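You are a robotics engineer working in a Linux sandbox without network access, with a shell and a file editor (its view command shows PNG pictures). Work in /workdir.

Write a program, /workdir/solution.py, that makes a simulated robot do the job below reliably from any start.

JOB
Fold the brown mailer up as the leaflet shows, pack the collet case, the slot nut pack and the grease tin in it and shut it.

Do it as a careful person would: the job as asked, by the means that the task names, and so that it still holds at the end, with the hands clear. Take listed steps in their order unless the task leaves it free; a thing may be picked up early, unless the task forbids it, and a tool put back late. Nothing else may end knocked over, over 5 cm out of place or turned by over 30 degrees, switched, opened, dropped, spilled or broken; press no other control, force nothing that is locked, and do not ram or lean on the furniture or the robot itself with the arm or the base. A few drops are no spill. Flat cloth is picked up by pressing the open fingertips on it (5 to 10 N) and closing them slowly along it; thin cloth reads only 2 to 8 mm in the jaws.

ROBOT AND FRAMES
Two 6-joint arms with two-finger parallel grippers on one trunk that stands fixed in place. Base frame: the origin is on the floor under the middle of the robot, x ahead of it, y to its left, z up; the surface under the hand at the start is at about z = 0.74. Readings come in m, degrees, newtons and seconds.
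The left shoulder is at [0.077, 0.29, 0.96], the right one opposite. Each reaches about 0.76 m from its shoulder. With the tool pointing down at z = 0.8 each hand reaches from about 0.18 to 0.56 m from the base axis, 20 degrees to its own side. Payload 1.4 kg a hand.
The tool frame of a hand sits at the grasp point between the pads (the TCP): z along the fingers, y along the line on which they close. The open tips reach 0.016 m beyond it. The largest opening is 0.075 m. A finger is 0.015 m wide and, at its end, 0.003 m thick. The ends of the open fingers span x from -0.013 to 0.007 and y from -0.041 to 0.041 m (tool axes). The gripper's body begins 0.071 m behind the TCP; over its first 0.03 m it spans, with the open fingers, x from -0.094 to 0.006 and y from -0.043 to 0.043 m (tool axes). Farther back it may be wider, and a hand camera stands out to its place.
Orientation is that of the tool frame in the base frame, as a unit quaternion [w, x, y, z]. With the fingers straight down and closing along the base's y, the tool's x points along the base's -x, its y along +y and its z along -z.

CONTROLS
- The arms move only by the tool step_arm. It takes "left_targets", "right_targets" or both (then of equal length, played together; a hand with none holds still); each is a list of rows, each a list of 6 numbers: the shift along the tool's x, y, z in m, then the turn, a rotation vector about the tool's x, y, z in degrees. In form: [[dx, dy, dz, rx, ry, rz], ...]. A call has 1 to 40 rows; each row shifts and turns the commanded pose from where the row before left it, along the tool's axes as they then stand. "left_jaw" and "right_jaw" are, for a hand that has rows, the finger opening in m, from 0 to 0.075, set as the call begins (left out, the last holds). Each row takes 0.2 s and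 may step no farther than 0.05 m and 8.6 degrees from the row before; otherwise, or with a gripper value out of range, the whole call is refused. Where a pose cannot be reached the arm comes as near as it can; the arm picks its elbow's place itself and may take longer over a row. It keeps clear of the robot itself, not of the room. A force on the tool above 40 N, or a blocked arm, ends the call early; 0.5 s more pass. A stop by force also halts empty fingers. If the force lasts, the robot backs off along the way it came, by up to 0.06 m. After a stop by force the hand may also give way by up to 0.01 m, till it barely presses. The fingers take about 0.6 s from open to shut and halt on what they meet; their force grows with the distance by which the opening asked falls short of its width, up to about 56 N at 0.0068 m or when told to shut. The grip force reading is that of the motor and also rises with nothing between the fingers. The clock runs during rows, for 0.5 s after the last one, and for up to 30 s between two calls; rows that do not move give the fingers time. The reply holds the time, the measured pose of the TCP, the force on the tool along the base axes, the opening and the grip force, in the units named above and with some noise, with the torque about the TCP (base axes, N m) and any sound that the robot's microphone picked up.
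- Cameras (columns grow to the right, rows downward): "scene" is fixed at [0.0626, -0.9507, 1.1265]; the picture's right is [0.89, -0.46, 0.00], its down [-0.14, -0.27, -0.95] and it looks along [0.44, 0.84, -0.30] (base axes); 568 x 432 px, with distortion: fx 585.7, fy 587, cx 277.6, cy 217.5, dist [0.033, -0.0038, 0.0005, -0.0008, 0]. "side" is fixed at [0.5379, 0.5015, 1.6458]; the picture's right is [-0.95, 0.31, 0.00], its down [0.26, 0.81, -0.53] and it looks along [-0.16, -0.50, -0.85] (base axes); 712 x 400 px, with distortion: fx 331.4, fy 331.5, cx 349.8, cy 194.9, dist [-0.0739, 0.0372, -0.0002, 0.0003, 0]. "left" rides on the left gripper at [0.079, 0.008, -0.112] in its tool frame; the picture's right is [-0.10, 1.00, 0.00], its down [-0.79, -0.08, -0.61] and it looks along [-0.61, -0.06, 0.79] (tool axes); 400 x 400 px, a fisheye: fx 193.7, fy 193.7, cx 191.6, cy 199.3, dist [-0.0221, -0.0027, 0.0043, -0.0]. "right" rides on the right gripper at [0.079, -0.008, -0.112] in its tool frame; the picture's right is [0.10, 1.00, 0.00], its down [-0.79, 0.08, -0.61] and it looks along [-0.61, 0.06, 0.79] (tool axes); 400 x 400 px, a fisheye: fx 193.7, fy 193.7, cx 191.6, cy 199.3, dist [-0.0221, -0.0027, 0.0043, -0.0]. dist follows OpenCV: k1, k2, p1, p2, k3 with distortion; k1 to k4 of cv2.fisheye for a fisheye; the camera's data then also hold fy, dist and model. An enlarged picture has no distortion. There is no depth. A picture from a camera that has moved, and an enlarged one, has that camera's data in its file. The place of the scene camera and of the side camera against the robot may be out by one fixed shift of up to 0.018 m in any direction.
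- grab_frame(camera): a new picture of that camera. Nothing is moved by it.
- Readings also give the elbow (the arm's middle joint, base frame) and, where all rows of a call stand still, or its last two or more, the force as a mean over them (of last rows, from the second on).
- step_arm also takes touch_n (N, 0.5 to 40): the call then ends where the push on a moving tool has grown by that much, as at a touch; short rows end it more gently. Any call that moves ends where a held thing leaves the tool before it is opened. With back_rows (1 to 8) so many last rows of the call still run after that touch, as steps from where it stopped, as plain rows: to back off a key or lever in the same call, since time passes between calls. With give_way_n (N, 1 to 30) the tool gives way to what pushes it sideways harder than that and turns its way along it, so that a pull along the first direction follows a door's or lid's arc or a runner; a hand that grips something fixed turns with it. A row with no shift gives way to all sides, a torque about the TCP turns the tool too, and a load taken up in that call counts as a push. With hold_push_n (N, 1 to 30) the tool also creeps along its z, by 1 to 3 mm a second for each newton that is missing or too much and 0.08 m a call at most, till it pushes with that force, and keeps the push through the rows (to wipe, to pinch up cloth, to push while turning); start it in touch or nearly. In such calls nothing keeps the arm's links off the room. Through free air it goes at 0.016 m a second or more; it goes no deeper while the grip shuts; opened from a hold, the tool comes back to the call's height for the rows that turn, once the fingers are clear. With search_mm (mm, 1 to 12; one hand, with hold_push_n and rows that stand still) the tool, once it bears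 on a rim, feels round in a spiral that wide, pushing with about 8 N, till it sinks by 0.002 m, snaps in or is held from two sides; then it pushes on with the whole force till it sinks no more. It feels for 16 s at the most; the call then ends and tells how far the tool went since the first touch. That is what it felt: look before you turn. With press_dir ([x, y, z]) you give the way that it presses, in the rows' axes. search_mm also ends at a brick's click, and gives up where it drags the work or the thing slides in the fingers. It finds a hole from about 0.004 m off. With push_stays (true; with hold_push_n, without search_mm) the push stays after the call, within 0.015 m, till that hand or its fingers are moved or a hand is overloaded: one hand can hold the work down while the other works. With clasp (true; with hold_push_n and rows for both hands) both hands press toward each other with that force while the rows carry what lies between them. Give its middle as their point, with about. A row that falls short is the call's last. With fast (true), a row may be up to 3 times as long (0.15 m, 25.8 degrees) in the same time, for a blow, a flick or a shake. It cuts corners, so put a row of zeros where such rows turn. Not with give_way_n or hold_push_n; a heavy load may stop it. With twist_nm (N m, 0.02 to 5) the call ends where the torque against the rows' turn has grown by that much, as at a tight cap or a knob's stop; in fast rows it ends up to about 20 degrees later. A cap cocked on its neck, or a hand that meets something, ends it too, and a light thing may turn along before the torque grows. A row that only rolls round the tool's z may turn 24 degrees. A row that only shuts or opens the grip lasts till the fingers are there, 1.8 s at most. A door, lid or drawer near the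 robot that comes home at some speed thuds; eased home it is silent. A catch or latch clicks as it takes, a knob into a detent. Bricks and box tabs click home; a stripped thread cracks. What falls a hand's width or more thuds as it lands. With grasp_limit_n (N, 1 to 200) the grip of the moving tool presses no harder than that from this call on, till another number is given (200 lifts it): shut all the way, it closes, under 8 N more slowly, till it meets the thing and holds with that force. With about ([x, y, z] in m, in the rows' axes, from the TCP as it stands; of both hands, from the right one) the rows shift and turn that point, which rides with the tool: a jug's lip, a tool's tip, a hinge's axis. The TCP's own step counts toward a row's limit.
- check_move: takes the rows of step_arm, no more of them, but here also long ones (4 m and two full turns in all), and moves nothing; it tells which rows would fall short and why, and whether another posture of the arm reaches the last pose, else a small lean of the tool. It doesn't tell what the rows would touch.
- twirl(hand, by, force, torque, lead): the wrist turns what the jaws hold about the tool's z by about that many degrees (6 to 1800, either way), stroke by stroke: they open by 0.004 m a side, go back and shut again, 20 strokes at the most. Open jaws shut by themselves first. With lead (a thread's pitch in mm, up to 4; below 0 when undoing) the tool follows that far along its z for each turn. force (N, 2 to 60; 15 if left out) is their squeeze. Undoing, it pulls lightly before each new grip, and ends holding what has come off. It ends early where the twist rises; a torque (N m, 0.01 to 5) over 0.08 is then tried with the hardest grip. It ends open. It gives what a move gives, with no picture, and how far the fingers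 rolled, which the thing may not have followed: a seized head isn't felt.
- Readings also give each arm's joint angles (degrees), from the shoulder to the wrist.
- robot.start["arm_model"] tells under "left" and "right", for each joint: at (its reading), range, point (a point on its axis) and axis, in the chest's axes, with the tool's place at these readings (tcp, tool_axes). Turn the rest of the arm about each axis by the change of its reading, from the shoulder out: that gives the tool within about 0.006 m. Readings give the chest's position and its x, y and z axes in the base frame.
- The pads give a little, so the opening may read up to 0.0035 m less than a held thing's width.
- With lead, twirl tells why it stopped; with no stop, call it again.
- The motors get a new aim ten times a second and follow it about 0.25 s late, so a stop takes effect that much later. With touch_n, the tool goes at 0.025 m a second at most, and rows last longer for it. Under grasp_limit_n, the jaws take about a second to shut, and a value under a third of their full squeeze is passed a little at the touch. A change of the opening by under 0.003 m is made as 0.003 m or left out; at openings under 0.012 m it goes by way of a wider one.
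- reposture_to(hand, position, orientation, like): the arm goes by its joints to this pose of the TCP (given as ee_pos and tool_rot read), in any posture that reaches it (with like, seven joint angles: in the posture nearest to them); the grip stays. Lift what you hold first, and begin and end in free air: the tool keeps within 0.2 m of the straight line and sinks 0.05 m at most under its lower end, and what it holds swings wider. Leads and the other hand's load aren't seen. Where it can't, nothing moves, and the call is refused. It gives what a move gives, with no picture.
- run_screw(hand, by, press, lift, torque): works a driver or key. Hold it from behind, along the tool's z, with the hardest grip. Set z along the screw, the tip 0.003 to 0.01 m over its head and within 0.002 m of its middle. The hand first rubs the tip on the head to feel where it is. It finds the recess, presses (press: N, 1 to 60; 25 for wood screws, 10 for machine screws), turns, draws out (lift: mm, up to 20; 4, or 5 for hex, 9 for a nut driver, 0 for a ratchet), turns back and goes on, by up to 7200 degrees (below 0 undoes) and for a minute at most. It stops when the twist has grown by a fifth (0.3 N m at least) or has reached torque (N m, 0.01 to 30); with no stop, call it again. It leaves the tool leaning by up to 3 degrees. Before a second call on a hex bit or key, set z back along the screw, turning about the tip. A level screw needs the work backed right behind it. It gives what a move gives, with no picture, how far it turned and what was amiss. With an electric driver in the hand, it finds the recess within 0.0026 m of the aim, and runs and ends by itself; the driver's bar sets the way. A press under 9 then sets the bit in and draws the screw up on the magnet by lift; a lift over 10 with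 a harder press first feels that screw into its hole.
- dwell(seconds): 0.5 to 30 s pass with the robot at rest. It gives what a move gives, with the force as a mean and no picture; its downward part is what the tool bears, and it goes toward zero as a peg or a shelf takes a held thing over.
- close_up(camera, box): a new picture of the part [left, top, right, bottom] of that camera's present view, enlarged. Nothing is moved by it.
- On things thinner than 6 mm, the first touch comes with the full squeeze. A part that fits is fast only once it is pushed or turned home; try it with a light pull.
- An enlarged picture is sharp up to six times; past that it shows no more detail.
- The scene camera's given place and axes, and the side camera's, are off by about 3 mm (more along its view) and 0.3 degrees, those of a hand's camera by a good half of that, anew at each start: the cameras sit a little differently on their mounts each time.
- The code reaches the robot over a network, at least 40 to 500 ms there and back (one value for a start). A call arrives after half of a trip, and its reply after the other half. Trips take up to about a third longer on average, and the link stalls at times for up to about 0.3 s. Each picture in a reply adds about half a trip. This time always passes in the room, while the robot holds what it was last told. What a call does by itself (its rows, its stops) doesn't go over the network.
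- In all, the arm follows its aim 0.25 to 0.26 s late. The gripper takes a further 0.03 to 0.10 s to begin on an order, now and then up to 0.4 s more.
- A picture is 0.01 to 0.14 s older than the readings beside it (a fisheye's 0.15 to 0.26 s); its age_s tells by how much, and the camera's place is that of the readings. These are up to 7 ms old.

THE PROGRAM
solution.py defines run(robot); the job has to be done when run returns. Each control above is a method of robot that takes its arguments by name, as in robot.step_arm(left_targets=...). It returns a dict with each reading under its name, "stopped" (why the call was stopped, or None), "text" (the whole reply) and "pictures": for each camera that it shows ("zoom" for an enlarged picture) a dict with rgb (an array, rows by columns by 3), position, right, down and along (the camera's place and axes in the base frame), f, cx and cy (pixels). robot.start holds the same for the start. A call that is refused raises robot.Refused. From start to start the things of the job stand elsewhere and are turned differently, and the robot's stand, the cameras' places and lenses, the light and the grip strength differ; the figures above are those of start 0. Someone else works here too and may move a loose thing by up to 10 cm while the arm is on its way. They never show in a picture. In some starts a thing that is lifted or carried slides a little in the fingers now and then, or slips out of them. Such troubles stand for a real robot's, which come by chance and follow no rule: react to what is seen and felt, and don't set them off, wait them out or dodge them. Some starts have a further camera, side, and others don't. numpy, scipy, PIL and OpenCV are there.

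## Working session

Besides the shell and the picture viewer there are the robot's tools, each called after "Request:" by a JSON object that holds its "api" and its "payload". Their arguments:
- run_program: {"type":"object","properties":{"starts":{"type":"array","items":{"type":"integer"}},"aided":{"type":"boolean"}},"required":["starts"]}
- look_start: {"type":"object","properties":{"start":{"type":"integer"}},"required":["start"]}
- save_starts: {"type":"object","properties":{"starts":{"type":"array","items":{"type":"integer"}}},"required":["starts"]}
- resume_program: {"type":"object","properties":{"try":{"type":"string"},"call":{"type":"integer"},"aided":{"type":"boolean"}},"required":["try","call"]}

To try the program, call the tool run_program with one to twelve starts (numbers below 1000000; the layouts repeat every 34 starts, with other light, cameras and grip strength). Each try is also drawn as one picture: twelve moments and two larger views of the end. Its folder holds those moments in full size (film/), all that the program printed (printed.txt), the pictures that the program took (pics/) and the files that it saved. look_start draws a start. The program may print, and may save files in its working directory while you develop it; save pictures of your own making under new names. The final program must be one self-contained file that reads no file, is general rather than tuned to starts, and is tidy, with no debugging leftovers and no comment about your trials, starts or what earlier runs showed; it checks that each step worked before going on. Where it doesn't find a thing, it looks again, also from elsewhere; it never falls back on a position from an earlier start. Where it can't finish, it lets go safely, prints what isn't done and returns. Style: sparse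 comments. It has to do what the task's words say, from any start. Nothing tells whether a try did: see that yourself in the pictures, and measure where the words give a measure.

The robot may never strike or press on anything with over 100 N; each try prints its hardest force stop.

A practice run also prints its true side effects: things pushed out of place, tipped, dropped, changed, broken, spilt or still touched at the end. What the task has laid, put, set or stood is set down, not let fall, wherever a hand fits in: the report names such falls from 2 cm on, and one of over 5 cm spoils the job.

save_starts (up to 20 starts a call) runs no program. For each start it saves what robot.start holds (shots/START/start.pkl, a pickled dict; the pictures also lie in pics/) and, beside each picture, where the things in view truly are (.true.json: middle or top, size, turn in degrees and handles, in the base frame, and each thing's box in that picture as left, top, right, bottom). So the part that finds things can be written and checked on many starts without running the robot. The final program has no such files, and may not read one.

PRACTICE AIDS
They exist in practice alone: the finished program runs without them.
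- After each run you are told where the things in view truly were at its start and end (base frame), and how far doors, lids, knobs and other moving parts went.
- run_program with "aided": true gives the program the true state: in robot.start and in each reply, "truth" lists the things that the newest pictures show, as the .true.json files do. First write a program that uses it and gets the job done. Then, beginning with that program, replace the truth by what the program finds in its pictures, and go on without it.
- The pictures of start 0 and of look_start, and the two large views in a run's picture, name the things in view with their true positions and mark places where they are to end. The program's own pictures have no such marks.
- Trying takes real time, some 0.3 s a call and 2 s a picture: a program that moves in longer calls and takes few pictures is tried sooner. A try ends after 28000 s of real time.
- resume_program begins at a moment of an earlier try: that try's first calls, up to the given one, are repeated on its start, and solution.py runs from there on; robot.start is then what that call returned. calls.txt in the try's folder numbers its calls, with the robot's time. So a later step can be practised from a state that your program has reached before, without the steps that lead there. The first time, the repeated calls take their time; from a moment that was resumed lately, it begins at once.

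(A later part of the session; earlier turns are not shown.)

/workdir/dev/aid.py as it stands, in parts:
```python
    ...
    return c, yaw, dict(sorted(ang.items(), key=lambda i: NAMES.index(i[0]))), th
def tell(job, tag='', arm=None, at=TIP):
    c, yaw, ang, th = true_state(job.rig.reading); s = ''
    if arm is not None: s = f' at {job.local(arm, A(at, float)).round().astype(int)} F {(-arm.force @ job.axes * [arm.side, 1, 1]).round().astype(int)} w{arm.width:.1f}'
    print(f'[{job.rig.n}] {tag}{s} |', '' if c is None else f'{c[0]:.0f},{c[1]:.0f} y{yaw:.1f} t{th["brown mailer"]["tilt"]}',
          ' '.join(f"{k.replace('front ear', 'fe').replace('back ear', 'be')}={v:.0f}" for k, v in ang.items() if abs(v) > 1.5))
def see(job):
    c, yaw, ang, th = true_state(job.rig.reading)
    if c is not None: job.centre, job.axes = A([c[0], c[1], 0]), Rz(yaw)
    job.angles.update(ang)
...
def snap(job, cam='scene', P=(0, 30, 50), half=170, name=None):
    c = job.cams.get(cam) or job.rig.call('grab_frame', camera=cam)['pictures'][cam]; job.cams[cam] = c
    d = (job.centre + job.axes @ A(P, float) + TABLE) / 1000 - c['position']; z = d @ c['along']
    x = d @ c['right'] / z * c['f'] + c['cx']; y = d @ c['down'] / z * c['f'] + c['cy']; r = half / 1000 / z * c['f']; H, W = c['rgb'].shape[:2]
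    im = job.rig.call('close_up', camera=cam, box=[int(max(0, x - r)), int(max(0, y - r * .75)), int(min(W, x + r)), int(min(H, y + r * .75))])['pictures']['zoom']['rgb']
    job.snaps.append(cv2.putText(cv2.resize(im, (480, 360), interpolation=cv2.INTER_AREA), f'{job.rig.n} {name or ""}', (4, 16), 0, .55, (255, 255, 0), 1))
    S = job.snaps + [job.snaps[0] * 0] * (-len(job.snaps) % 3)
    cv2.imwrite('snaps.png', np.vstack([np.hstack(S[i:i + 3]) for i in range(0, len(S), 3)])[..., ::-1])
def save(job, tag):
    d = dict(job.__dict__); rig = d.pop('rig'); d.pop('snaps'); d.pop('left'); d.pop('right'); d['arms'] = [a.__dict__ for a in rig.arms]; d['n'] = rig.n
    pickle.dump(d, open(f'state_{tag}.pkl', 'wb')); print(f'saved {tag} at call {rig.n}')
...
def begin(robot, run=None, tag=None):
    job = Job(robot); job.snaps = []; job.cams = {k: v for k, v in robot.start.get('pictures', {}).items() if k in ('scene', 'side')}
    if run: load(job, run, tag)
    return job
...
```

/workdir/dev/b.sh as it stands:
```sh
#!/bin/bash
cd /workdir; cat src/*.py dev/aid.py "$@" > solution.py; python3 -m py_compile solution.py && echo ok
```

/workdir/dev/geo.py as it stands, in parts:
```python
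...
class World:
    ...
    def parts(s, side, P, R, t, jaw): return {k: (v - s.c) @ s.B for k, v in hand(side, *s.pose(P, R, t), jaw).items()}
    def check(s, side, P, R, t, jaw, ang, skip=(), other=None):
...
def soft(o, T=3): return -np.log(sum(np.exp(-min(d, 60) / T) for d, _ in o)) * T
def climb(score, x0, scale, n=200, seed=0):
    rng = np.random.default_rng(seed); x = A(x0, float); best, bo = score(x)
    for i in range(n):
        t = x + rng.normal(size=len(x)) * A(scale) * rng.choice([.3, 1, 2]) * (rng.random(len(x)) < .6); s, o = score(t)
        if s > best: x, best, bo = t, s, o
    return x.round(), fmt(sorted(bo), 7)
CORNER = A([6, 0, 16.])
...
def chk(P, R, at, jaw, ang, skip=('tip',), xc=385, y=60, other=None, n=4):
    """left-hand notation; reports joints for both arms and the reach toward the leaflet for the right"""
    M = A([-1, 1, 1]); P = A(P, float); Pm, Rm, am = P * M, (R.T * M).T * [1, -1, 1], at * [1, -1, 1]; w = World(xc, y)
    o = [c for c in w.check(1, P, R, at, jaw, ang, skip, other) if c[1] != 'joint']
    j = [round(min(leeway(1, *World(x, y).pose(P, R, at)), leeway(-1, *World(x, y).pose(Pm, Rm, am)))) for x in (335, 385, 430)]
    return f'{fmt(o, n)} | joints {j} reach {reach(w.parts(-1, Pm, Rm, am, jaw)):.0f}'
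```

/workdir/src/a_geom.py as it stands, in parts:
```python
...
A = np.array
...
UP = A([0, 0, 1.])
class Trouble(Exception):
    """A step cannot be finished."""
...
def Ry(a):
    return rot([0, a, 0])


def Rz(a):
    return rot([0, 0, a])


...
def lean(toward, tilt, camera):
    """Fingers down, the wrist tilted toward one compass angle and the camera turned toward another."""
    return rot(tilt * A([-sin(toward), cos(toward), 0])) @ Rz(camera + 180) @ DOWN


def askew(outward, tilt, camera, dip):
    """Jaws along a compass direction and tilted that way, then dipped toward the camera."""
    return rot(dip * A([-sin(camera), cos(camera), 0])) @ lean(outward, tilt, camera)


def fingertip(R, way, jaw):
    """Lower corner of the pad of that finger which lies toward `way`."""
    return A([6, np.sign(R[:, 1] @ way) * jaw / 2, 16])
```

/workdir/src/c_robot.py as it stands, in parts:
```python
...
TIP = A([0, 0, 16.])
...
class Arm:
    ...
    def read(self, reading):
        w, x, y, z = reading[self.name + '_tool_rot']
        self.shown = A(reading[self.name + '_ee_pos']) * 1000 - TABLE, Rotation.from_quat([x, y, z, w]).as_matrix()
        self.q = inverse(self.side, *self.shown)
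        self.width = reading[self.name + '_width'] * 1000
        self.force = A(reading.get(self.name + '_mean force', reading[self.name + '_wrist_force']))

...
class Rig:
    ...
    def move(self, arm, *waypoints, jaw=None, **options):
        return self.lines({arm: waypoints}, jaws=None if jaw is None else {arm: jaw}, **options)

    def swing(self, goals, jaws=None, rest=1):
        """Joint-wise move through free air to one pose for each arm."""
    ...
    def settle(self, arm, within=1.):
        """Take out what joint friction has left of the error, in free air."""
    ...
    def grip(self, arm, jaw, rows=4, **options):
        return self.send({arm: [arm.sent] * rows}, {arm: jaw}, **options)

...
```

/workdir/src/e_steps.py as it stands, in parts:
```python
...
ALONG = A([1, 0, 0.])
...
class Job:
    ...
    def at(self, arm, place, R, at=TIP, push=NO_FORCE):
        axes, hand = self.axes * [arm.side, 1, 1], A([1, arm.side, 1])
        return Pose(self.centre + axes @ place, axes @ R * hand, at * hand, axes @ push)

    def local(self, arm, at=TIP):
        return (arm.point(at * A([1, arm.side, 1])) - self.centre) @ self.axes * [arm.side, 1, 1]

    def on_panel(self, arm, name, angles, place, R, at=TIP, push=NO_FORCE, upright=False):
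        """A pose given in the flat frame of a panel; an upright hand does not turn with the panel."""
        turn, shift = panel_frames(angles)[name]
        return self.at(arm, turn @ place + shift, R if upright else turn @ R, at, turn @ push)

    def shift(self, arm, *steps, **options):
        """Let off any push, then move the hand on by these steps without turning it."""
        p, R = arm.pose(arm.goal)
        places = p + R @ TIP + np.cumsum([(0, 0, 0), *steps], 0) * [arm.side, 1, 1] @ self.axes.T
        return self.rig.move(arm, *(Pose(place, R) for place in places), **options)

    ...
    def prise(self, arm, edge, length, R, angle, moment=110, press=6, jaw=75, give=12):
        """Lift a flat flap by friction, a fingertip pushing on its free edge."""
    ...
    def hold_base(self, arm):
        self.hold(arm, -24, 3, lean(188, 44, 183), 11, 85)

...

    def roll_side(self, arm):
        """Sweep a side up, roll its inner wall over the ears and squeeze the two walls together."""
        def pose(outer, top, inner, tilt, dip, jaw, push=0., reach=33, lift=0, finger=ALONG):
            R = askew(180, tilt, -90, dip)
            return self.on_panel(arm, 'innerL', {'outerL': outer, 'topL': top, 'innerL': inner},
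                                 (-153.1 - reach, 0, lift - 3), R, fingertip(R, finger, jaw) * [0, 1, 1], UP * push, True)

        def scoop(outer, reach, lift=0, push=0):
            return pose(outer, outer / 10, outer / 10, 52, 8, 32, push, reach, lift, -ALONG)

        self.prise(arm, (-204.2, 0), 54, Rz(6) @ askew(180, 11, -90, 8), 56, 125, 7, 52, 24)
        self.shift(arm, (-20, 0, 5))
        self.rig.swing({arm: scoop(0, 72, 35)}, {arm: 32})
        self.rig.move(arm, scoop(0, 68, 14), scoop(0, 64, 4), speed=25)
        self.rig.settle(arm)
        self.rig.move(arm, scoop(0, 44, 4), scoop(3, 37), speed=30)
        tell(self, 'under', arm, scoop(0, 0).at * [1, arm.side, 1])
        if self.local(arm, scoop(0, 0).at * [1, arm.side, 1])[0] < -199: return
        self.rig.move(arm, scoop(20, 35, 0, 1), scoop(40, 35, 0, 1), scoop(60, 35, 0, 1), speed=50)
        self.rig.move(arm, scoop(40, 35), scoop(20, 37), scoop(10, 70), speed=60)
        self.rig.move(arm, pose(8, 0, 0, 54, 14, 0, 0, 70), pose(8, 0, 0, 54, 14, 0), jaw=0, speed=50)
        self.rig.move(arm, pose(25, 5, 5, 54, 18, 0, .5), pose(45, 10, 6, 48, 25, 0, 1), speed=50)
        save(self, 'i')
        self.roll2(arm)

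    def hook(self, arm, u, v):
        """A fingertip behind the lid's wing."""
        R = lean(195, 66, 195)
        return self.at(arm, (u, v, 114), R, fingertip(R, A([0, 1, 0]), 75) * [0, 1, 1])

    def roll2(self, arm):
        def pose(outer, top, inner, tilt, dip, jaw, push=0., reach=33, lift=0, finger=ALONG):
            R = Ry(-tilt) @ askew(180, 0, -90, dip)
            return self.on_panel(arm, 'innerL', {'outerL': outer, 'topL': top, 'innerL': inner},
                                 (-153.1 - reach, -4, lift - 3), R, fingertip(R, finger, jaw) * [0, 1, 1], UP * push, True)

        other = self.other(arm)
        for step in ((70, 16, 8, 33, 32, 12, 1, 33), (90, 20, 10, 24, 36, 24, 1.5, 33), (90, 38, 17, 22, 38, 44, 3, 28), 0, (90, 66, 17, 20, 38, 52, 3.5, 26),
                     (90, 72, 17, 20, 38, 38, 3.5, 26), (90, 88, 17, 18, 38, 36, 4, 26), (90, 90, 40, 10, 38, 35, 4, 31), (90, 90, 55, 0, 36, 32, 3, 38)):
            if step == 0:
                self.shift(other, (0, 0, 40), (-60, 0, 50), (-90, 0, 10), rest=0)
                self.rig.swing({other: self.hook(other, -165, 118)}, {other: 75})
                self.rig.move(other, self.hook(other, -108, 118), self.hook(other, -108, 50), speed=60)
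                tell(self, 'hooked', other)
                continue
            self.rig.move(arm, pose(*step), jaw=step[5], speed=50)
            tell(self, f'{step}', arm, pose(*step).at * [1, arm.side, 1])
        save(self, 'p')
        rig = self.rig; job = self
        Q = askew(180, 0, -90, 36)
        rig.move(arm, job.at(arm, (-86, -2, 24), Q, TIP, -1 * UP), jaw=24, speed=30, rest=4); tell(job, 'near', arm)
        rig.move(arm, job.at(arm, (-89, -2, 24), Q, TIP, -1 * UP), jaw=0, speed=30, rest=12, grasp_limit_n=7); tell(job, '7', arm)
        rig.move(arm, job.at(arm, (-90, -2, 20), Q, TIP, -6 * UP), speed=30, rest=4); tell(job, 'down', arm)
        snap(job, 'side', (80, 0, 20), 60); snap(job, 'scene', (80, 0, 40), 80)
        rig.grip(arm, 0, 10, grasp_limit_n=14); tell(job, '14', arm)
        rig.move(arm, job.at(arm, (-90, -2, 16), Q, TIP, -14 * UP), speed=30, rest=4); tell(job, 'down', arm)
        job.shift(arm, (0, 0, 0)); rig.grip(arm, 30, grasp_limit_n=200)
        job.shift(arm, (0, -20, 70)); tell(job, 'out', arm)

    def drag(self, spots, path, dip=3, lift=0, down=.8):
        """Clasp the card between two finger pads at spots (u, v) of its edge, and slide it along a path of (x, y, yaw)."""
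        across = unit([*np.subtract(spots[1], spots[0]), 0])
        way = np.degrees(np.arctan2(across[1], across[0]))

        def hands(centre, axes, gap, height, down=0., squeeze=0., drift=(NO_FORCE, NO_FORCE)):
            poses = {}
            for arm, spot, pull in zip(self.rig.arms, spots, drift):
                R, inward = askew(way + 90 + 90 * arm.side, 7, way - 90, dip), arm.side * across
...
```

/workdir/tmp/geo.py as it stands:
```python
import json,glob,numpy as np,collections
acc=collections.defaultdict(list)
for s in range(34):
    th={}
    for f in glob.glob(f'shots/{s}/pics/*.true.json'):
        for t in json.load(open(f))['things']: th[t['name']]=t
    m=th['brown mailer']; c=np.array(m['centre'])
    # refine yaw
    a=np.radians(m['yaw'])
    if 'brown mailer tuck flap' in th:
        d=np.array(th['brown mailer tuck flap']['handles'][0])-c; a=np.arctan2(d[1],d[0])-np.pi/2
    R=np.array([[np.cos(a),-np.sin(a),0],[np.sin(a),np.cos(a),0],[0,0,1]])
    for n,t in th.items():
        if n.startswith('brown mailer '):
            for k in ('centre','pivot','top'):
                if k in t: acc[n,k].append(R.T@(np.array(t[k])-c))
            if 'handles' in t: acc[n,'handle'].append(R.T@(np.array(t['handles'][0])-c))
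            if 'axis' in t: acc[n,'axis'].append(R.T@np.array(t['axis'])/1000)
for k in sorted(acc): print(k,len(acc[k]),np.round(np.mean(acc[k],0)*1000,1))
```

View /workdir/runs/052_start9/zooms.png

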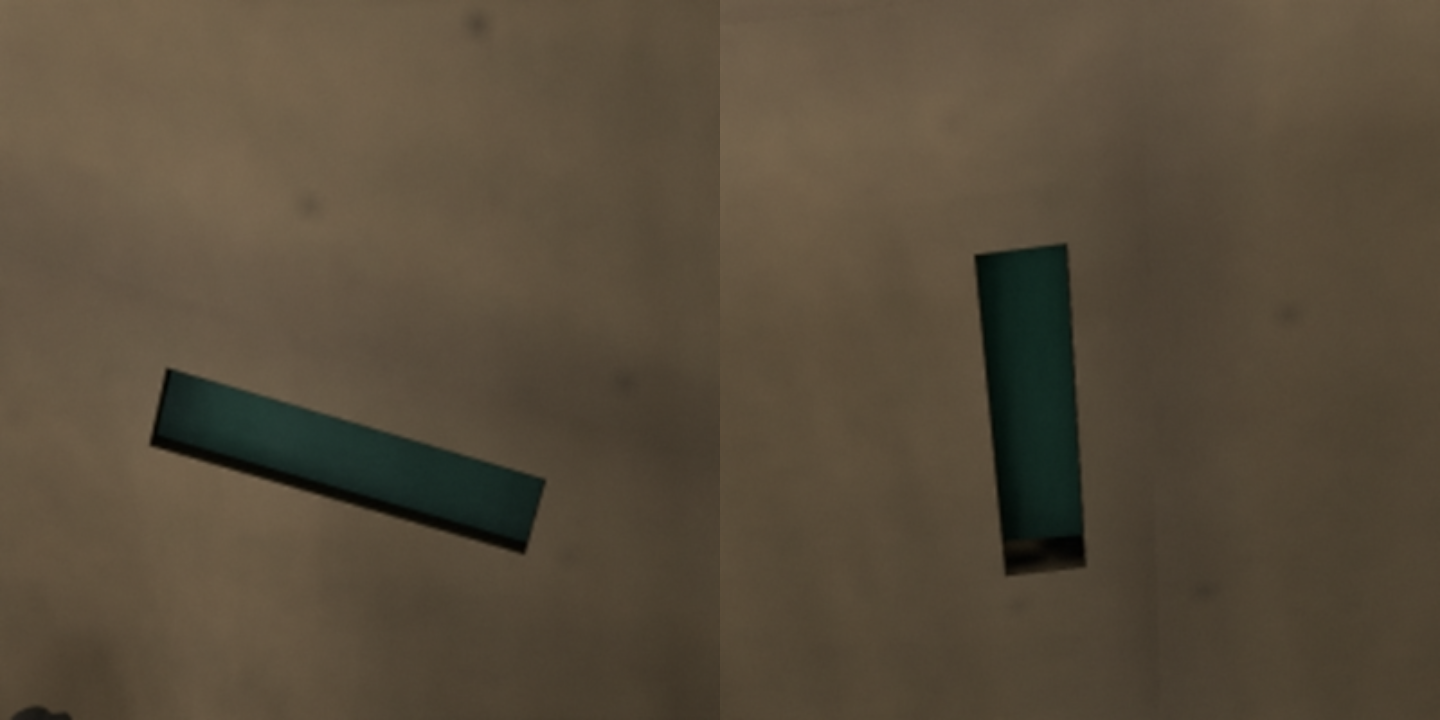

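```bash
cd /workdir; cat > dev/x1.py <<'E'
def run(robot):
    job = begin(robot, '048_start9', 'p'); rig = job.rig; L, R = rig.arms; see(job); arm = R
    Q = askew(180, 0, -90, 36)
    rig.move(arm, job.at(arm, (-84, -2, 30), Q), jaw=24, speed=30, rest=2); tell(job, 'near', arm)
    rig.move(arm, job.at(arm, (-89, -2, 30), Q), jaw=8, speed=30, rest=5); tell(job, 'shut', arm); print(rig.reading['right_gripper_force'])
    rig.move(arm, job.at(arm, (-90, -2, 29), Q, TIP, -10 * UP), speed=30, rest=2); tell(job, 'load', arm)
    rig.move(arm, job.at(arm, (-90, -2, 25), Q, TIP, -16 * UP), speed=15, rest=2); tell(job, 'slide', arm)
    rig.move(arm, job.at(arm, (-90, -2, 18), Q, TIP, -18 * UP), speed=15, rest=2); tell(job, 'slide', arm); print(rig.reading['right_gripper_force'])
    job.shift(arm, (0, 0, 0)); rig.grip(arm, 14); tell(job, 'open', arm); print(rig.reading['right_gripper_force'])
    rig.grip(arm, 30); tell(job, 'open', arm); save(job, 'o')
E
dev/b.sh dev/x1.py
```

```text
ok
```

Request:
{"api": "resume_program", "payload": {"try": "048_start9", "call": 154, "aided": true}}

```text
start 9: the program ran to its end; ended at 406 s after 8 calls; force stops 0; side effects: none; picture: runs/053_start9/film.png
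truly, at the start (base frame, m): brown mailer middle [0.358, 0.008, 0.741], turned -91.0 degrees; collet case middle [0.331, -0.247, 0.75], turned 106.0 degrees; brown mailer inside top [0.362, 0.008, 0.743], turned -91.0 degrees; slot nut pack middle [0.457, -0.354, 0.751], turned -76.0 degrees; grease tin middle [0.347, 0.286, 0.749], turned -118.0 degrees; brown mailer right inner wall middle [0.354, -0.171, 0.741], turned to 0.0 degrees (shut 90.0, open 0.0); brown mailer right wall top middle [0.354, -0.142, 0.741], turned to 0.0 degrees (shut 90.0, open 0.0); brown mailer left front ear middle [0.281, 0.123, 0.741], turned to -0.0 degrees (shut 90.0, open 0.0); brown mailer left outer wall middle [0.361, 0.128, 0.741], turned to -0.0 degrees (shut 90.0, open 0.0); brown mailer left wall top middle [0.361, 0.158, 0.741], turned to 0.0 degrees (shut 90.0, open 0.0); brown mailer right outer wall middle [0.355, -0.112, 0.741], turned to -0.0 degrees (shut 90.0, open 0.0); brown mailer left inner wall middle [0.362, 0.187, 0.741], turned to 0.0 degrees (shut 90.0, open 0.0); brown mailer front wall middle [0.278, 0.01, 0.741], turned to 0.0 degrees (shut 90.0, open 0.0); brown mailer right front ear middle [0.276, -0.104, 0.741], turned to -0.0 degrees (shut 90.0, open 0.0); brown mailer right back ear middle [0.434, -0.107, 0.741], turned to 0.0 degrees (shut 90.0, open 0.0); brown mailer left back ear middle [0.44, 0.12, 0.741], turned to 0.0 degrees (shut 90.0, open 0.0)
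truly, at the end (base frame, m): brown mailer middle [0.393, 0.031, 0.741], turned -85.0 degrees; collet case middle [0.331, -0.247, 0.75], turned 106.0 degrees; brown mailer inside top [0.397, 0.031, 0.743], turned -85.0 degrees; slot nut pack middle [0.457, -0.354, 0.751], turned -76.0 degrees; grease tin middle [0.347, 0.286, 0.749], turned -118.0 degrees; brown mailer right inner wall middle [0.4, -0.055, 0.769], turned to 97.2 degrees (shut 90.0, open 0.0); brown mailer right outer wall middle [0.4, -0.062, 0.768], turned to 89.5 degrees (shut 90.0, open 0.0); brown mailer right front ear middle [0.369, -0.062, 0.768], turned to 89.4 degrees (shut 90.0, open 0.0); brown mailer right wall top middle [0.4, -0.059, 0.795], turned to 82.0 degrees (shut 90.0, open 0.0); brown mailer left lid wing middle [0.44, 0.136, 0.848], turned to 2.3 degrees (shut 90.0, open 0.0); brown mailer left back ear middle [0.417, 0.128, 0.767], turned to 78.6 degrees (shut 90.0, open 0.0); brown mailer right lid wing middle [0.457, -0.065, 0.848], turned to 1.1 degrees (shut 90.0, open 0.0); brown mailer front wall middle [0.338, 0.026, 0.768], turned to 87.8 degrees (shut 90.0, open 0.0); brown mailer back wall middle [0.447, 0.035, 0.768], turned to 88.3 degrees (shut 90.0, open 0.0); brown mailer left front ear middle [0.354, 0.121, 0.768], turned to 83.3 degrees (shut 90.0, open 0.0); brown mailer lid middle [0.449, 0.035, 0.847], turned to 1.1 degrees (shut 90.0, open 0.0)
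truly, parts that move: brown mailer right inner wall turns from 90 (shut) to 0 (open) degrees: 0 at the start, 0 to 109.1 on the way, 97.2 at the end; brown mailer right wall top turns from 90 (shut) to 0 (open) degrees: 0 at the start, 0 to 91.8 on the way, 82 at the end; brown mailer left front ear turns from 90 (shut) to 0 (open) degrees: -0 at the start, -0 to 83.5 on the way, 83.3 at the end; brown mailer left outer wall turns from 90 (shut) to 0 (open) degrees: -0 at the start, -0 to 0.8 on the way, 0.4 at the end; brown mailer left wall top turns from 90 (shut) to 0 (open) degrees: 0 at the start, 0 to 0 on the way, 0 at the end; brown mailer right outer wall turns from 90 (shut) to 0 (open) degrees: -0 at the start, -0 to 89.9 on the way, 89.5 at the end; brown mailer left inner wall turns from 90 (shut) to 0 (open) degrees: 0 at the start, 0 to 0 on the way, 0 at the end; brown mailer front wall turns from 90 (shut) to 0 (open) degrees: 0 at the start, 0 to 87.8 on the way, 87.8 at the end
[155] near at [-84  -3  29] F [-1 -1  1] w22.7 | 395,30 y-85.3 t0 front=84 back=88 feL=83 beL=79 wingL=3 feR=89 outerR=89 topR=92 innerR=64
[156] shut at [-84   0  34] F [ 0 -1 -2] w13.0 | 398,34 y-84.4 t2 front=84 back=88 feL=83 beL=79 wingL=3 feR=89 outerR=90 topR=75 innerR=96
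34.2
[157] load at [-90  -7  26] F [-1  0 -7] w9.1 | 393,31 y-85.1 t1 front=84 back=88 feL=83 beL=79 wingL=2 feR=90 outerR=90 topR=71 innerR=109
  [158] text: heard: click, click
[158] slide at [-90  -9  23] F [ -1   2 -18] w9.4 | 393,31 y-85.1 t1 front=87 back=88 feL=83 beL=79 wingL=2 feR=90 outerR=90 topR=81 innerR=99
[159] slide at [-91  -9  13] F [ -1   1 -18] w9.4 | 393,31 y-85.5 t0 front=88 back=88 feL=83 beL=79 wingL=2 feR=90 outerR=90 topR=82 innerR=98
12.6
[161] open at [-89  -3  18] F [ 0  0 -1] w14.2 | 393,31 y-85.5 t0 front=88 back=88 feL=83 beL=79 wingL=2 feR=89 outerR=90 topR=82 innerR=97
0.0
[162] open at [-89  -3  18] F [ 0  0 -1] w30.2 | 393,31 y-85.5 t0 front=88 back=88 feL=83 beL=79 wingL=2 feR=89 outerR=90 topR=82 innerR=97
saved o at call 162
```

```bash
cd /workdir
python3 - <<'E'
s=open('src/e_steps.py').read()
i=s.index("    def roll_side"); j=s.index("    def drag")
new='''    def hook(self, arm, u, v):
        """A fingertip behind the lid's wing."""
        R = lean(195, 66, 195)
        return self.at(arm, (u, v, 114), R, fingertip(R, A([0, 1, 0]), 75) * [0, 1, 1])

    def leave_base(self, arm):
        self.shift(arm, (0, 0, 40), (-60, 0, 50), (-90, 0, 10), rest=0)

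    def on_side(self, arm, outer, top, inner, R, jaw, push=0., reach=33, lift=0, finger=ALONG):
        """A fingertip on the outer face of a side's inner wall."""
        return self.on_panel(arm, 'innerL', {'outerL': outer, 'topL': top, 'innerL': inner}, (-153.1 - reach, -3, lift - 3),
                             R, fingertip(R, finger, jaw) * [0, 1, 1], UP * push, True)

    def lift_side(self, arm):
        """Get one finger under a flat side and crease it up far enough for the shut fingers."""
        def scoop(outer, reach, lift=0, push=0):
            return self.on_side(arm, outer, outer / 10, outer / 10, askew(180, 52, -90, 8), 32, push, reach, lift, -ALONG)

        self.prise(arm, (-204.2, 0), 54, Rz(6) @ askew(180, 11, -90, 8), 56, 125, 7, 52, 24)
        self.shift(arm, (-20, 0, 5))
        self.rig.swing({arm: scoop(0, 72, 35)}, {arm: 32})
        self.rig.move(arm, scoop(0, 68, 14), scoop(0, 64, 4), speed=25)
        self.rig.settle(arm)
        self.rig.move(arm, scoop(0, 44, 4), scoop(3, 37), speed=30)
        tell(self, 'under', arm, scoop(0, 0).at * [1, arm.side, 1])
        if self.local(arm, scoop(0, 0).at * [1, arm.side, 1])[0] < -199:
            raise Trouble('no scoop')
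        self.rig.move(arm, scoop(20, 35, 0, 1), scoop(40, 35, 0, 1), scoop(60, 35, 0, 1), scoop(40, 35), scoop(20, 37), scoop(10, 70), speed=55)

    def roll_side(self, arm, first):
        """Sweep a side up, roll its inner wall over the ears and press its tabs into the slots."""
        def pose(outer, top, inner, tilt, dip, jaw, push=0., reach=33, inward=0):
            pose = self.on_side(arm, outer, top, inner, Ry(-tilt) @ askew(180, 0, -90, dip), jaw, push, reach)
            pose.push += self.axes @ ALONG * arm.side * inward
            return pose

        def through(*steps):
            self.rig.move(arm, *(pose(*step) for step in steps), jaw=steps[-1][5], speed=50)
            tell(self, f'{steps[-1]}', arm, pose(*steps[-1]).at * [1, arm.side, 1])

        def clamp(u, z, down=0):
            return self.at(arm, (u, -2, z), askew(180, 0, -90, 36), TIP, -down * UP)

        other = self.other(arm)
        through((8, 0, 0, 54, 9, 0, 0, 70), (8, 0, 0, 54, 9, 0), (25, 5, 5, 54, 12, 0, .5), (45, 10, 6, 48, 22, 0, 1))
        through((70, 16, 8, 33, 32, 12, 1))
        through((90, 20, 10, 20, 36, 26, 1.5))
        through((90, 38, 17, 12, 38, 44, 3, 28))
        if first:
            self.leave_base(other)
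            self.rig.swing({other: self.hook(other, -165, 118)}, {other: 75})
            self.rig.move(other, self.hook(other, -108, 118), self.hook(other, -108, 52), speed=60)
            tell(self, 'hooked', other)
        through((90, 66, 17, 8, 38, 44, 3.5, 26, 1.2))
        through((90, 88, 17, 4, 38, 44, 4, 26, 1.5))
        through((90, 90, 40, 0, 38, 44, 4, 31, 1.5), (90, 90, 55, 0, 36, 44, 3, 38, 1))
        self.rig.move(arm, clamp(-84, 25), jaw=24, speed=30, rest=2)
        tell(self, 'near', arm)
        self.rig.move(arm, clamp(-89, 26), jaw=2, speed=30, rest=4)
        tell(self, 'shut', arm)
        self.rig.move(arm, clamp(-90, 26, 9), clamp(-90, 23, 16), clamp(-90, 15, 17), jaw=8, speed=15, rest=2)
        tell(self, 'slid', arm)
        self.shift(arm, (0, 0, 0))
        self.rig.grip(arm, 40)
        self.shift(arm, (0, -25, 80))
        if first:
            self.rig.move(other, self.hook(other, -108, 80), self.hook(other, -165, 80), speed=60)
        else:
            self.leave_base(other)
        tell(self, 'out', arm)

'''
open('src/e_steps.py','w').write(s[:i]+new+s[j:])
E
cat > dev/x1.py <<'E'
def run(robot):
    job = begin(robot, '043_start9', 'h'); rig = job.rig; L, R = rig.arms
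    job.leave_base(R); see(job); job.hold_base(L); see(job)
    job.lift_side(R); job.roll_side(R, True); see(job); save(job, 'r')
    rig.swing({L: job.at(L, (-190, -20, 110), lean(195, 40, 230))}); job.hold_base(R); see(job)
    job.lift_side(L); job.roll_side(L, False); see(job); snap(job, 'side', (0, 0, 40), 150)
    save(job, 'e')
E
dev/b.sh dev/x1.py
```

```text
ok
```

Request:
{"api": "resume_program", "payload": {"try": "043_start9", "call": 125, "aided": true}}

```text
start 9: the program ran to its end; ended at 477 s after 65 calls; force stops 0; side effects: none; picture: runs/054_start9/film.png
truly, at the start (base frame, m): brown mailer middle [0.358, 0.008, 0.741], turned -91.0 degrees; collet case middle [0.331, -0.247, 0.75], turned 106.0 degrees; brown mailer inside top [0.362, 0.008, 0.743], turned -91.0 degrees; slot nut pack middle [0.457, -0.354, 0.751], turned -76.0 degrees; grease tin middle [0.347, 0.286, 0.749], turned -118.0 degrees; brown mailer right inner wall middle [0.354, -0.171, 0.741], turned to 0.0 degrees (shut 90.0, open 0.0); brown mailer right wall top middle [0.354, -0.142, 0.741], turned to 0.0 degrees (shut 90.0, open 0.0); brown mailer left front ear middle [0.281, 0.123, 0.741], turned to -0.0 degrees (shut 90.0, open 0.0); brown mailer left outer wall middle [0.361, 0.128, 0.741], turned to -0.0 degrees (shut 90.0, open 0.0); brown mailer left wall top middle [0.361, 0.158, 0.741], turned to 0.0 degrees (shut 90.0, open 0.0); brown mailer right outer wall middle [0.355, -0.112, 0.741], turned to -0.0 degrees (shut 90.0, open 0.0); brown mailer left inner wall middle [0.362, 0.187, 0.741], turned to 0.0 degrees (shut 90.0, open 0.0); brown mailer front wall middle [0.278, 0.01, 0.741], turned to 0.0 degrees (shut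 90.0, open 0.0); brown mailer right front ear middle [0.276, -0.104, 0.741], turned to -0.0 degrees (shut 90.0, open 0.0); brown mailer right back ear middle [0.434, -0.107, 0.741], turned to 0.0 degrees (shut 90.0, open 0.0); brown mailer left back ear middle [0.44, 0.12, 0.741], turned to 0.0 degrees (shut 90.0, open 0.0)
truly, at the end (base frame, m): brown mailer middle [0.399, 0.033, 0.741], turned -85.0 degrees; collet case middle [0.331, -0.247, 0.75], turned 106.0 degrees; brown mailer inside top [0.403, 0.034, 0.743], turned -85.0 degrees; slot nut pack middle [0.457, -0.354, 0.751], turned -76.0 degrees; grease tin middle [0.346, 0.282, 0.749], turned -119.0 degrees; brown mailer left front ear middle [0.359, 0.123, 0.768], turned to 83.7 degrees (shut 90.0, open 0.0); brown mailer right lid wing middle [0.464, -0.062, 0.848], turned to 0.9 degrees (shut 90.0, open 0.0); brown mailer left lid wing middle [0.444, 0.139, 0.848], turned to 2.2 degrees (shut 90.0, open 0.0); brown mailer left back ear middle [0.421, 0.131, 0.767], turned to 78.4 degrees (shut 90.0, open 0.0); brown mailer left outer wall middle [0.388, 0.153, 0.742], turned to 0.0 degrees (shut 90.0, open 0.0); brown mailer front wall middle [0.344, 0.028, 0.768], turned to 87.8 degrees (shut 90.0, open 0.0); brown mailer right wall top middle [0.407, -0.056, 0.795], turned to 82.0 degrees (shut 90.0, open 0.0); brown mailer left wall top middle [0.385, 0.183, 0.742], turned to 0.5 degrees (shut 90.0, open 0.0); brown mailer lid middle [0.455, 0.039, 0.847], turned to -1.1 degrees (shut 90.0, open 0.0); brown mailer right outer wall middle [0.408, -0.06, 0.768], turned to 89.5 degrees (shut 90.0, open 0.0); brown mailer right back ear middle [0.438, -0.053, 0.767], turned to 89.5 degrees (shut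 90.0, open 0.0)
truly, parts that move: brown mailer right inner wall turns from 90 (shut) to 0 (open) degrees: 0 at the start, 0 to 109.8 on the way, 97.1 at the end; brown mailer right wall top turns from 90 (shut) to 0 (open) degrees: 0 at the start, 0 to 88.6 on the way, 82 at the end; brown mailer left front ear turns from 90 (shut) to 0 (open) degrees: -0 at the start, -0 to 89.5 on the way, 83.7 at the end; brown mailer left outer wall turns from 90 (shut) to 0 (open) degrees: -0 at the start, -0 to 0.3 on the way, 0 at the end; brown mailer left wall top turns from 90 (shut) to 0 (open) degrees: 0 at the start, -0.1 to 0.5 on the way, 0.5 at the end; brown mailer right outer wall turns from 90 (shut) to 0 (open) degrees: -0 at the start, -0 to 90.8 on the way, 89.5 at the end; brown mailer left inner wall turns from 90 (shut) to 0 (open) degrees: 0 at the start, -0.2 to 0.6 on the way, 0.6 at the end; brown mailer front wall turns from 90 (shut) to 0 (open) degrees: 0 at the start, 0 to 88.2 on the way, 87.8 at the end
.3 t0 front=88 back=90 feL=83 beL=78 wingL=2 feR=90 beR=90 outerR=90 topR=83 innerR=97
[158] out at [-90 -26  95] F [ 0 -1  1] w40.2 | 397,33 y-86.3 t0 front=88 back=89 beL=78 wingL=2 feR=89 beR=90 outerR=90 topR=82 innerR=97
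saved r at call 158
  [162] stopped: stopped in row 14 (right hand): the arm was blocked (forearm on something outside); the commanded pose is now 
[166] prised 75 r38 at [-160   -1   37] F [0 0 1] w52.0 | 414,14 y-78.2 t0 front=88 back=90 beL=78 feR=89 beR=90 outerR=90 topR=82 innerR=97
[167] let go at [-181    0   60] F [0 0 0] w52.0 | 414,14 y-78.3 t0 front=88 back=90 wingL=2 feR=89 beR=90 outerR=90 topR=82 innerR=97
[174] under at [-192   -5    2] F [ 4 -3 -5] w31.8 | 414,14 y-78.2 t0 front=88 back=90 feR=89 beR=90 outerR=90 topR=82 innerR=97
[176] (45, 10, 6, 48, 22, 0, 1) at [-152   -5   71] F [ 0 -1  2] w0.0 | 414,14 y-78.2 t0 front=88 back=90 feR=89 beR=90 outerR=90 topR=82 innerR=97
[177] (70, 16, 8, 33, 32, 12, 1) at [-109   -3   92] F [ 0 -1  0] w12.0 | 414,14 y-78.3 t0 front=88 back=90 feL=83 beL=78 wingL=2 feR=89 beR=90 outerR=90 topR=82 innerR=97
[178] (90, 20, 10, 20, 36, 26, 1.5) at [-75  -8  86] F [0 0 1] w26.0 | 414,14 y-78.3 t0 front=88 back=90 feL=83 beL=78 wingL=2 feR=89 beR=90 outerR=90 topR=82 innerR=97
[179] (90, 38, 17, 12, 38, 44, 3, 28) at [-67 -15  66] F [1 1 1] w44.0 | 414,14 y-78.2 t0 front=88 back=90 feL=83 beL=78 wingL=2 feR=89 beR=90 outerR=90 topR=82 innerR=97
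[180] (90, 66, 17, 8, 38, 44, 3.5, 26, 1.2) at [-63 -18  48] F [ 1  1 -1] w44.0 | 414,14 y-78.2 t0 front=88 back=90 feL=83 beL=78 feR=89 beR=90 outerR=90 topR=82 innerR=97
[181] (90, 88, 17, 4, 38, 44, 4, 26, 1.5) at [-69 -19  34] F [0 1 0] w44.0 | 414,14 y-78.2 t0 front=88 back=90 feL=75 beL=78 feR=89 beR=90 outerR=90 topR=82 innerR=97
[182] (90, 90, 55, 0, 36, 44, 3, 38, 1) at [-74 -12  14] F [0 2 0] w44.0 | 414,14 y-78.2 t0 front=88 back=90 feL=59 beL=78 beR=90 outerR=90 topR=82 innerR=97
[183] near at [-90  -9  17] F [0 1 0] w24.0 | 408,20 y-81.5 t0 front=88 back=90 feL=68 beL=78 feR=90 beR=90 outerR=90 topR=82 innerR=97
[184] shut at [-91  -7  19] F [-1 -1  0] w2.8 | 401,32 y-84.6 t1 front=88 back=90 feL=90 beL=78 feR=89 beR=90 outerR=90 topR=82 innerR=97
[185] slid at [-98 -23   3] F [  1   1 -22] w7.8 | 399,34 y-84.7 t0 front=85 back=90 feL=80 beL=78 feR=89 beR=90 outerR=90 topR=82 innerR=97
[189] out at [-91 -30  90] F [-1  1  1] w39.7 | 399,33 y-84.5 t0 front=88 back=89 feL=84 beL=78 wingL=2 beR=90 outerR=90 topR=82
saved e at call 190
```

```bash
cd /workdir; cat > dev/p.sh <<'E'
#!/bin/bash
# print the latest run's log, compactly
d=$(ls -d /workdir/runs/* | tail -1); echo $d; cut -c1-${2:-190} $d/printed.txt | head -${1:-14}
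E
chmod +x dev/p.sh; dev/p.sh 16
```

```text
/workdir/runs/054_start9
[133] prised 51 r50 at [-182    1   39] F [ 4 -1 -1] w52.0 | 399,35 y-86.9 t0 front=83 back=80 feL=84 beL=79 feR=83 beR=79 topR=33 innerR=16
[134] let go at [-203    1   46] F [ 0 -1  0] w51.7 | 399,35 y-86.9 t0 front=83 back=80 feL=84 beL=79 feR=83 beR=79 topR=12 innerR=2
[140] under at [-191   -2    4] F [ 0 -1  1] w31.7 | 399,35 y-86.9 t0 front=82 back=80 feL=84 beL=79 feR=83 beR=79 topR=12 innerR=2
[142] (45, 10, 6, 48, 22, 0, 1) at [-153   -3   71] F [ 1 -2  1] w0.0 | 399,35 y-86.7 t0 front=82 back=80 feL=84 beL=79 feR=83 beR=79 outerR=42 topR=18 innerR=4
[143] (70, 16, 8, 33, 32, 12, 1) at [-112   -4   90] F [ 1 -1  1] w11.9 | 399,35 y-86.7 t0 front=82 back=78 feL=84 beL=79 feR=85 beR=83 outerR=68 topR=23 innerR=7
[144] (90, 20, 10, 20, 36, 26, 1.5) at [-75  -3  91] F [1 1 0] w25.9 | 399,35 y-86.9 t0 front=82 back=77 feL=84 beL=79 feR=90 beR=91 outerR=90 topR=24 innerR=8
[145] (90, 38, 17, 12, 38, 44, 3, 28) at [-63  -4  80] F [ 2  1 -3] w43.8 | 399,35 y-86.9 t0 front=82 back=77 feL=84 beL=79 feR=92 beR=93 outerR=91 topR=43 innerR=14
[148] hooked at [-102   18  117] F [ 1 -3  0] w75.0 | 399,36 y-86.5 t0 front=82 back=89 feL=84 beL=79 wingL=4 feR=90 beR=90 outerR=90 topR=45 innerR=13
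[149] (90, 66, 17, 8, 38, 44, 3.5, 26, 1.2) at [-56  -4  64] F [ 2  1 -3] w43.8 | 399,36 y-86.5 t0 front=82 back=89 feL=84 beL=79 wingL=4 feR=90 beR=90 outerR=90 topR=67 innerR=15
[150] (90, 88, 17, 4, 38, 44, 4, 26, 1.5) at [-57  -4  51] F [ 0  0 -3] w43.9 | 399,36 y-86.3 t0 front=82 back=89 feL=84 beL=79 wingL=4 feR=90 beR=90 outerR=90 topR=76 innerR=30
[151] (90, 90, 55, 0, 36, 44, 3, 38, 1) at [-64  -2  25] F [-1  1 -2] w43.9 | 399,36 y-86.3 t0 front=84 back=89 feL=84 beL=79 wingL=4 feR=90 beR=90 outerR=90 topR=86 innerR=63
[152] near at [-86  -2  26] F [ 1  1 -1] w24.2 | 399,29 y-85.7 t0 front=84 back=88 feL=84 beL=79 wingL=3 feR=90 beR=90 outerR=90 topR=89 innerR=67
[153] shut at [-89  -3  27] F [0 0 0] w8.6 | 399,34 y-86.3 t0 front=84 back=90 lid=2 feL=83 beL=79 wingL=2 feR=90 beR=90 outerR=90 topR=70 innerR=110
  [154] text: heard: click, click
[154] slid at [-91  -9   6] F [ -2  -1 -14] w9.2 | 397,33 y-86.3 t0 front=88 back=90 feL=83 beL=78 wingL=2 feR=90 beR=90 outerR=90 topR=83 innerR=97
[158] out at [-90 -26  95] F [ 0 -1  1] w40.2 | 397,33 y-86.3 t0 front=88 back=89 beL=78 wingL=2 feR=89 beR=90 outerR=90 topR=82 innerR=97
```

```bash
cd /workdir; cat > tmp/c2.py <<'E'
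exec(open('/workdir/dev/geo.py').read())
AL=A([1,0,0.]); M=A([-1,1,1])
base={'front':88,'back':90,'front earL':90,'back earL':90,'front earR':90,'back earR':90,'outerL':90,'topL':85,'innerL':95}
def mir(P,R,at): return A(P,float)*M,(R.T*M).T*[1,-1,1],at*[1,-1,1]
w=World(385,60)
def others():
    out=[]
    for P,tilt,dip,jaw in (((-75,-3,91),20,36,26),((-57,-3,51),4,38,44),((-64,-3,25),0,36,44)):
        R=Ry(-tilt)@askew(180,0,-90,dip); at=fingertip(R,AL,jaw)*[0,1,1]
        out.append(np.vstack(list(w.parts(-1,*mir(P,R,at),jaw).values())))
    return {'all':np.vstack(out)}
O=others()
print('old',chk((-24,3,3),lean(188,44,183),CORNER,0,base,('tip',('f','base'),('fp','table'),('fm','table')),other=O))
for u,v,tilt,dip in ((-70,0,0,33),(-70,4,0,36),(-65,2,10,33),(-55,2,20,33),(-70,-4,0,28),(-70,-12,0,20),(-70,-20,0,12)):
    R=Ry(-tilt)@askew(180,0,-90,dip)
    print(u,v,tilt,dip,chk((u,v,3),R,CORNER,0,base,('tip',('f','base'),('fp','table'),('fm','table')),other=O,n=6))
E
python3 tmp/c2.py
```

```text
old body-innerL 7, body-topL 7, arm-tuck 7, body-front 7 | joints [35, 48, 50] reach -30
-70 0 0 33 fm-lid -1, fp-lid -1, fp-wingL -1, fp-topL -1, fp-innerL -1, fp-front earL -1 | joints [33, 42, 52] reach -388
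-70 4 0 36 fp-innerL -1, fp-front earL -1, fp-topL -0, fp-outerL -0, fm-lid 0, fp-lid 0 | joints [31, 40, 50] reach -391
-65 2 10 33 fp-innerL -1, fp-front earL -1, fp-outerL -1, fm-wingL -1, fp-wingL -1, fm-lid -1 | joints [28, 38, 48] reach -350
-55 2 20 33 fp-innerL -1, fp-outerL -1, fp-wingL -1, fm-wingL -1, fm-lid -1, fp-topL -1 | joints [24, 34, 45] reach -239
-70 -4 0 28 fp-topL -1, fm-lid -1, fp-lid -1, fp-wingL -1, fp-innerL -1, fp-front earL -0 | joints [36, 47, 57] reach -378
-70 -12 0 20 fp-topL -1, fp-innerL -1, fm-lid -1, fp-lid -1, fp-wingL -1, body-lid 0 | joints [42, 53, 59] reach -394
-70 -20 0 12 fp-topL -1, fp-innerL -1, body-lid -1, body-wingL -1, fm-lid -1, fp-lid -1 | joints [49, 54, 49] reach -374
```

```bash
cd /workdir; cat >> tmp/c2.py <<'E'
print()
base['back']=91
SK=('tip',('f','base'),('fp','table'),('fm','table'))
def score(x):
    u,v,tw,tilt,cam=x; R=lean(tw,tilt,cam); o=[]
    for xc,y in ((350,40),(400,90),(400,30)):
        for sd in (1,-1):
            ww=World(xc,y)
            for dz in (0,35):
                P=A([u,v,3+dz]); 
                if sd==1: o+=ww.check(1,P,R,CORNER,0,base,SK,O if (xc,dz,y)==(400,0,90) and 0 else None)[:4]
                else: o+=ww.check(-1,*mir(P,R,CORNER),0,{k[:-1]+'R' if k[-1]=='L' else k[:-1]+'L' if k[-1]=='R' else k:a for k,a in base.items()},SK)[:4]
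    o+=[c for c in w.check(1,(u,v,3),R,CORNER,0,base,SK,O) if 'other' in c[1]]
    return soft(o),o
for x0 in ((-24,3,195,42,185),(-35,-5,215,25,185),(-40,0,240,30,225)):
    print(climb(score,x0,(8,5,8,5,8),60))
E
time python3 tmp/c2.py | tail -3
```

```text
(array([-28., -18., 197.,  31., 175.]), 'arm-tuck 1, fm-front 5, fm-front 5, fm-front 5, fp-front 5, fp-front 5, fp-front 5')
(array([-50.,  -5., 220.,  23., 179.]), 'arm-tuck 5, body-front 8, body-front 8, body-front 8, body-front 8, body-front 8, body-front 8')
(array([ -1., -16., 233.,  11., 190.]), 'body-other 1, fm-other 1, fp-other 1, arm-other 2, arm-tuck 5, arm-tuck 7, fm-front 10')
real	0m39.179s
user	0m38.255s
sys	0m0.100s
```

```bash
cd /workdir; python3 - <<'E'
s=open('src/e_steps.py').read()
i=s.index("        self.shift(arm, (0, 0, 0))\n        self.rig.grip(arm, 40)"); j=s.index("    def drag")
new='''        if first:
            self.rig.move(other, self.hook(other, -108, 80), self.hook(other, -175, 80), speed=60)
            self.rig.move(arm, clamp(-90, self.local(arm)[2], 11), speed=30)
        else:
            for hand in (arm, other):
                self.shift(hand, (0, 0, 0))
                self.rig.grip(hand, 40)
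                self.shift(hand, (0, -25, 80))
        tell(self, 'out', arm)

'''
s=s[:i]+new+s[j:]
s=s.replace("clamp(-90, 23, 16), clamp(-90, 15, 17)","clamp(-90, 24, 15), clamp(-90, 19, 16)")
open('src/e_steps.py','w').write(s)
E
cat > dev/x1.py <<'E'
def run(robot):
    job = begin(robot, '043_start9', 'h'); rig = job.rig; L, R = rig.arms
    job.leave_base(R); see(job); job.hold_base(L); see(job)
    job.lift_side(R); job.roll_side(R, True); see(job); save(job, 'r')
    rig.swing({L: job.at(L, (-215, 0, 100), lean(195, 30, 240))})
    job.lift_side(L); job.roll_side(L, False); see(job); snap(job, 'side', (0, 0, 40), 150)
    save(job, 'e')
E
sed -i "s/def tell(job, tag='', arm=None, at=TIP):/def tell(job, tag='', arm=None, at=TIP, last={}):/; s/for k, v in ang.items() if abs(v) > 1.5))/for k, v in ang.items() if abs(v - last.get(k, 0)) > 1.2)); last.update({k: v for k, v in ang.items() if abs(v - last.get(k, 0)) > 1.2})/" dev/aid.py
dev/b.sh dev/x1.py
```

```text
ok
```

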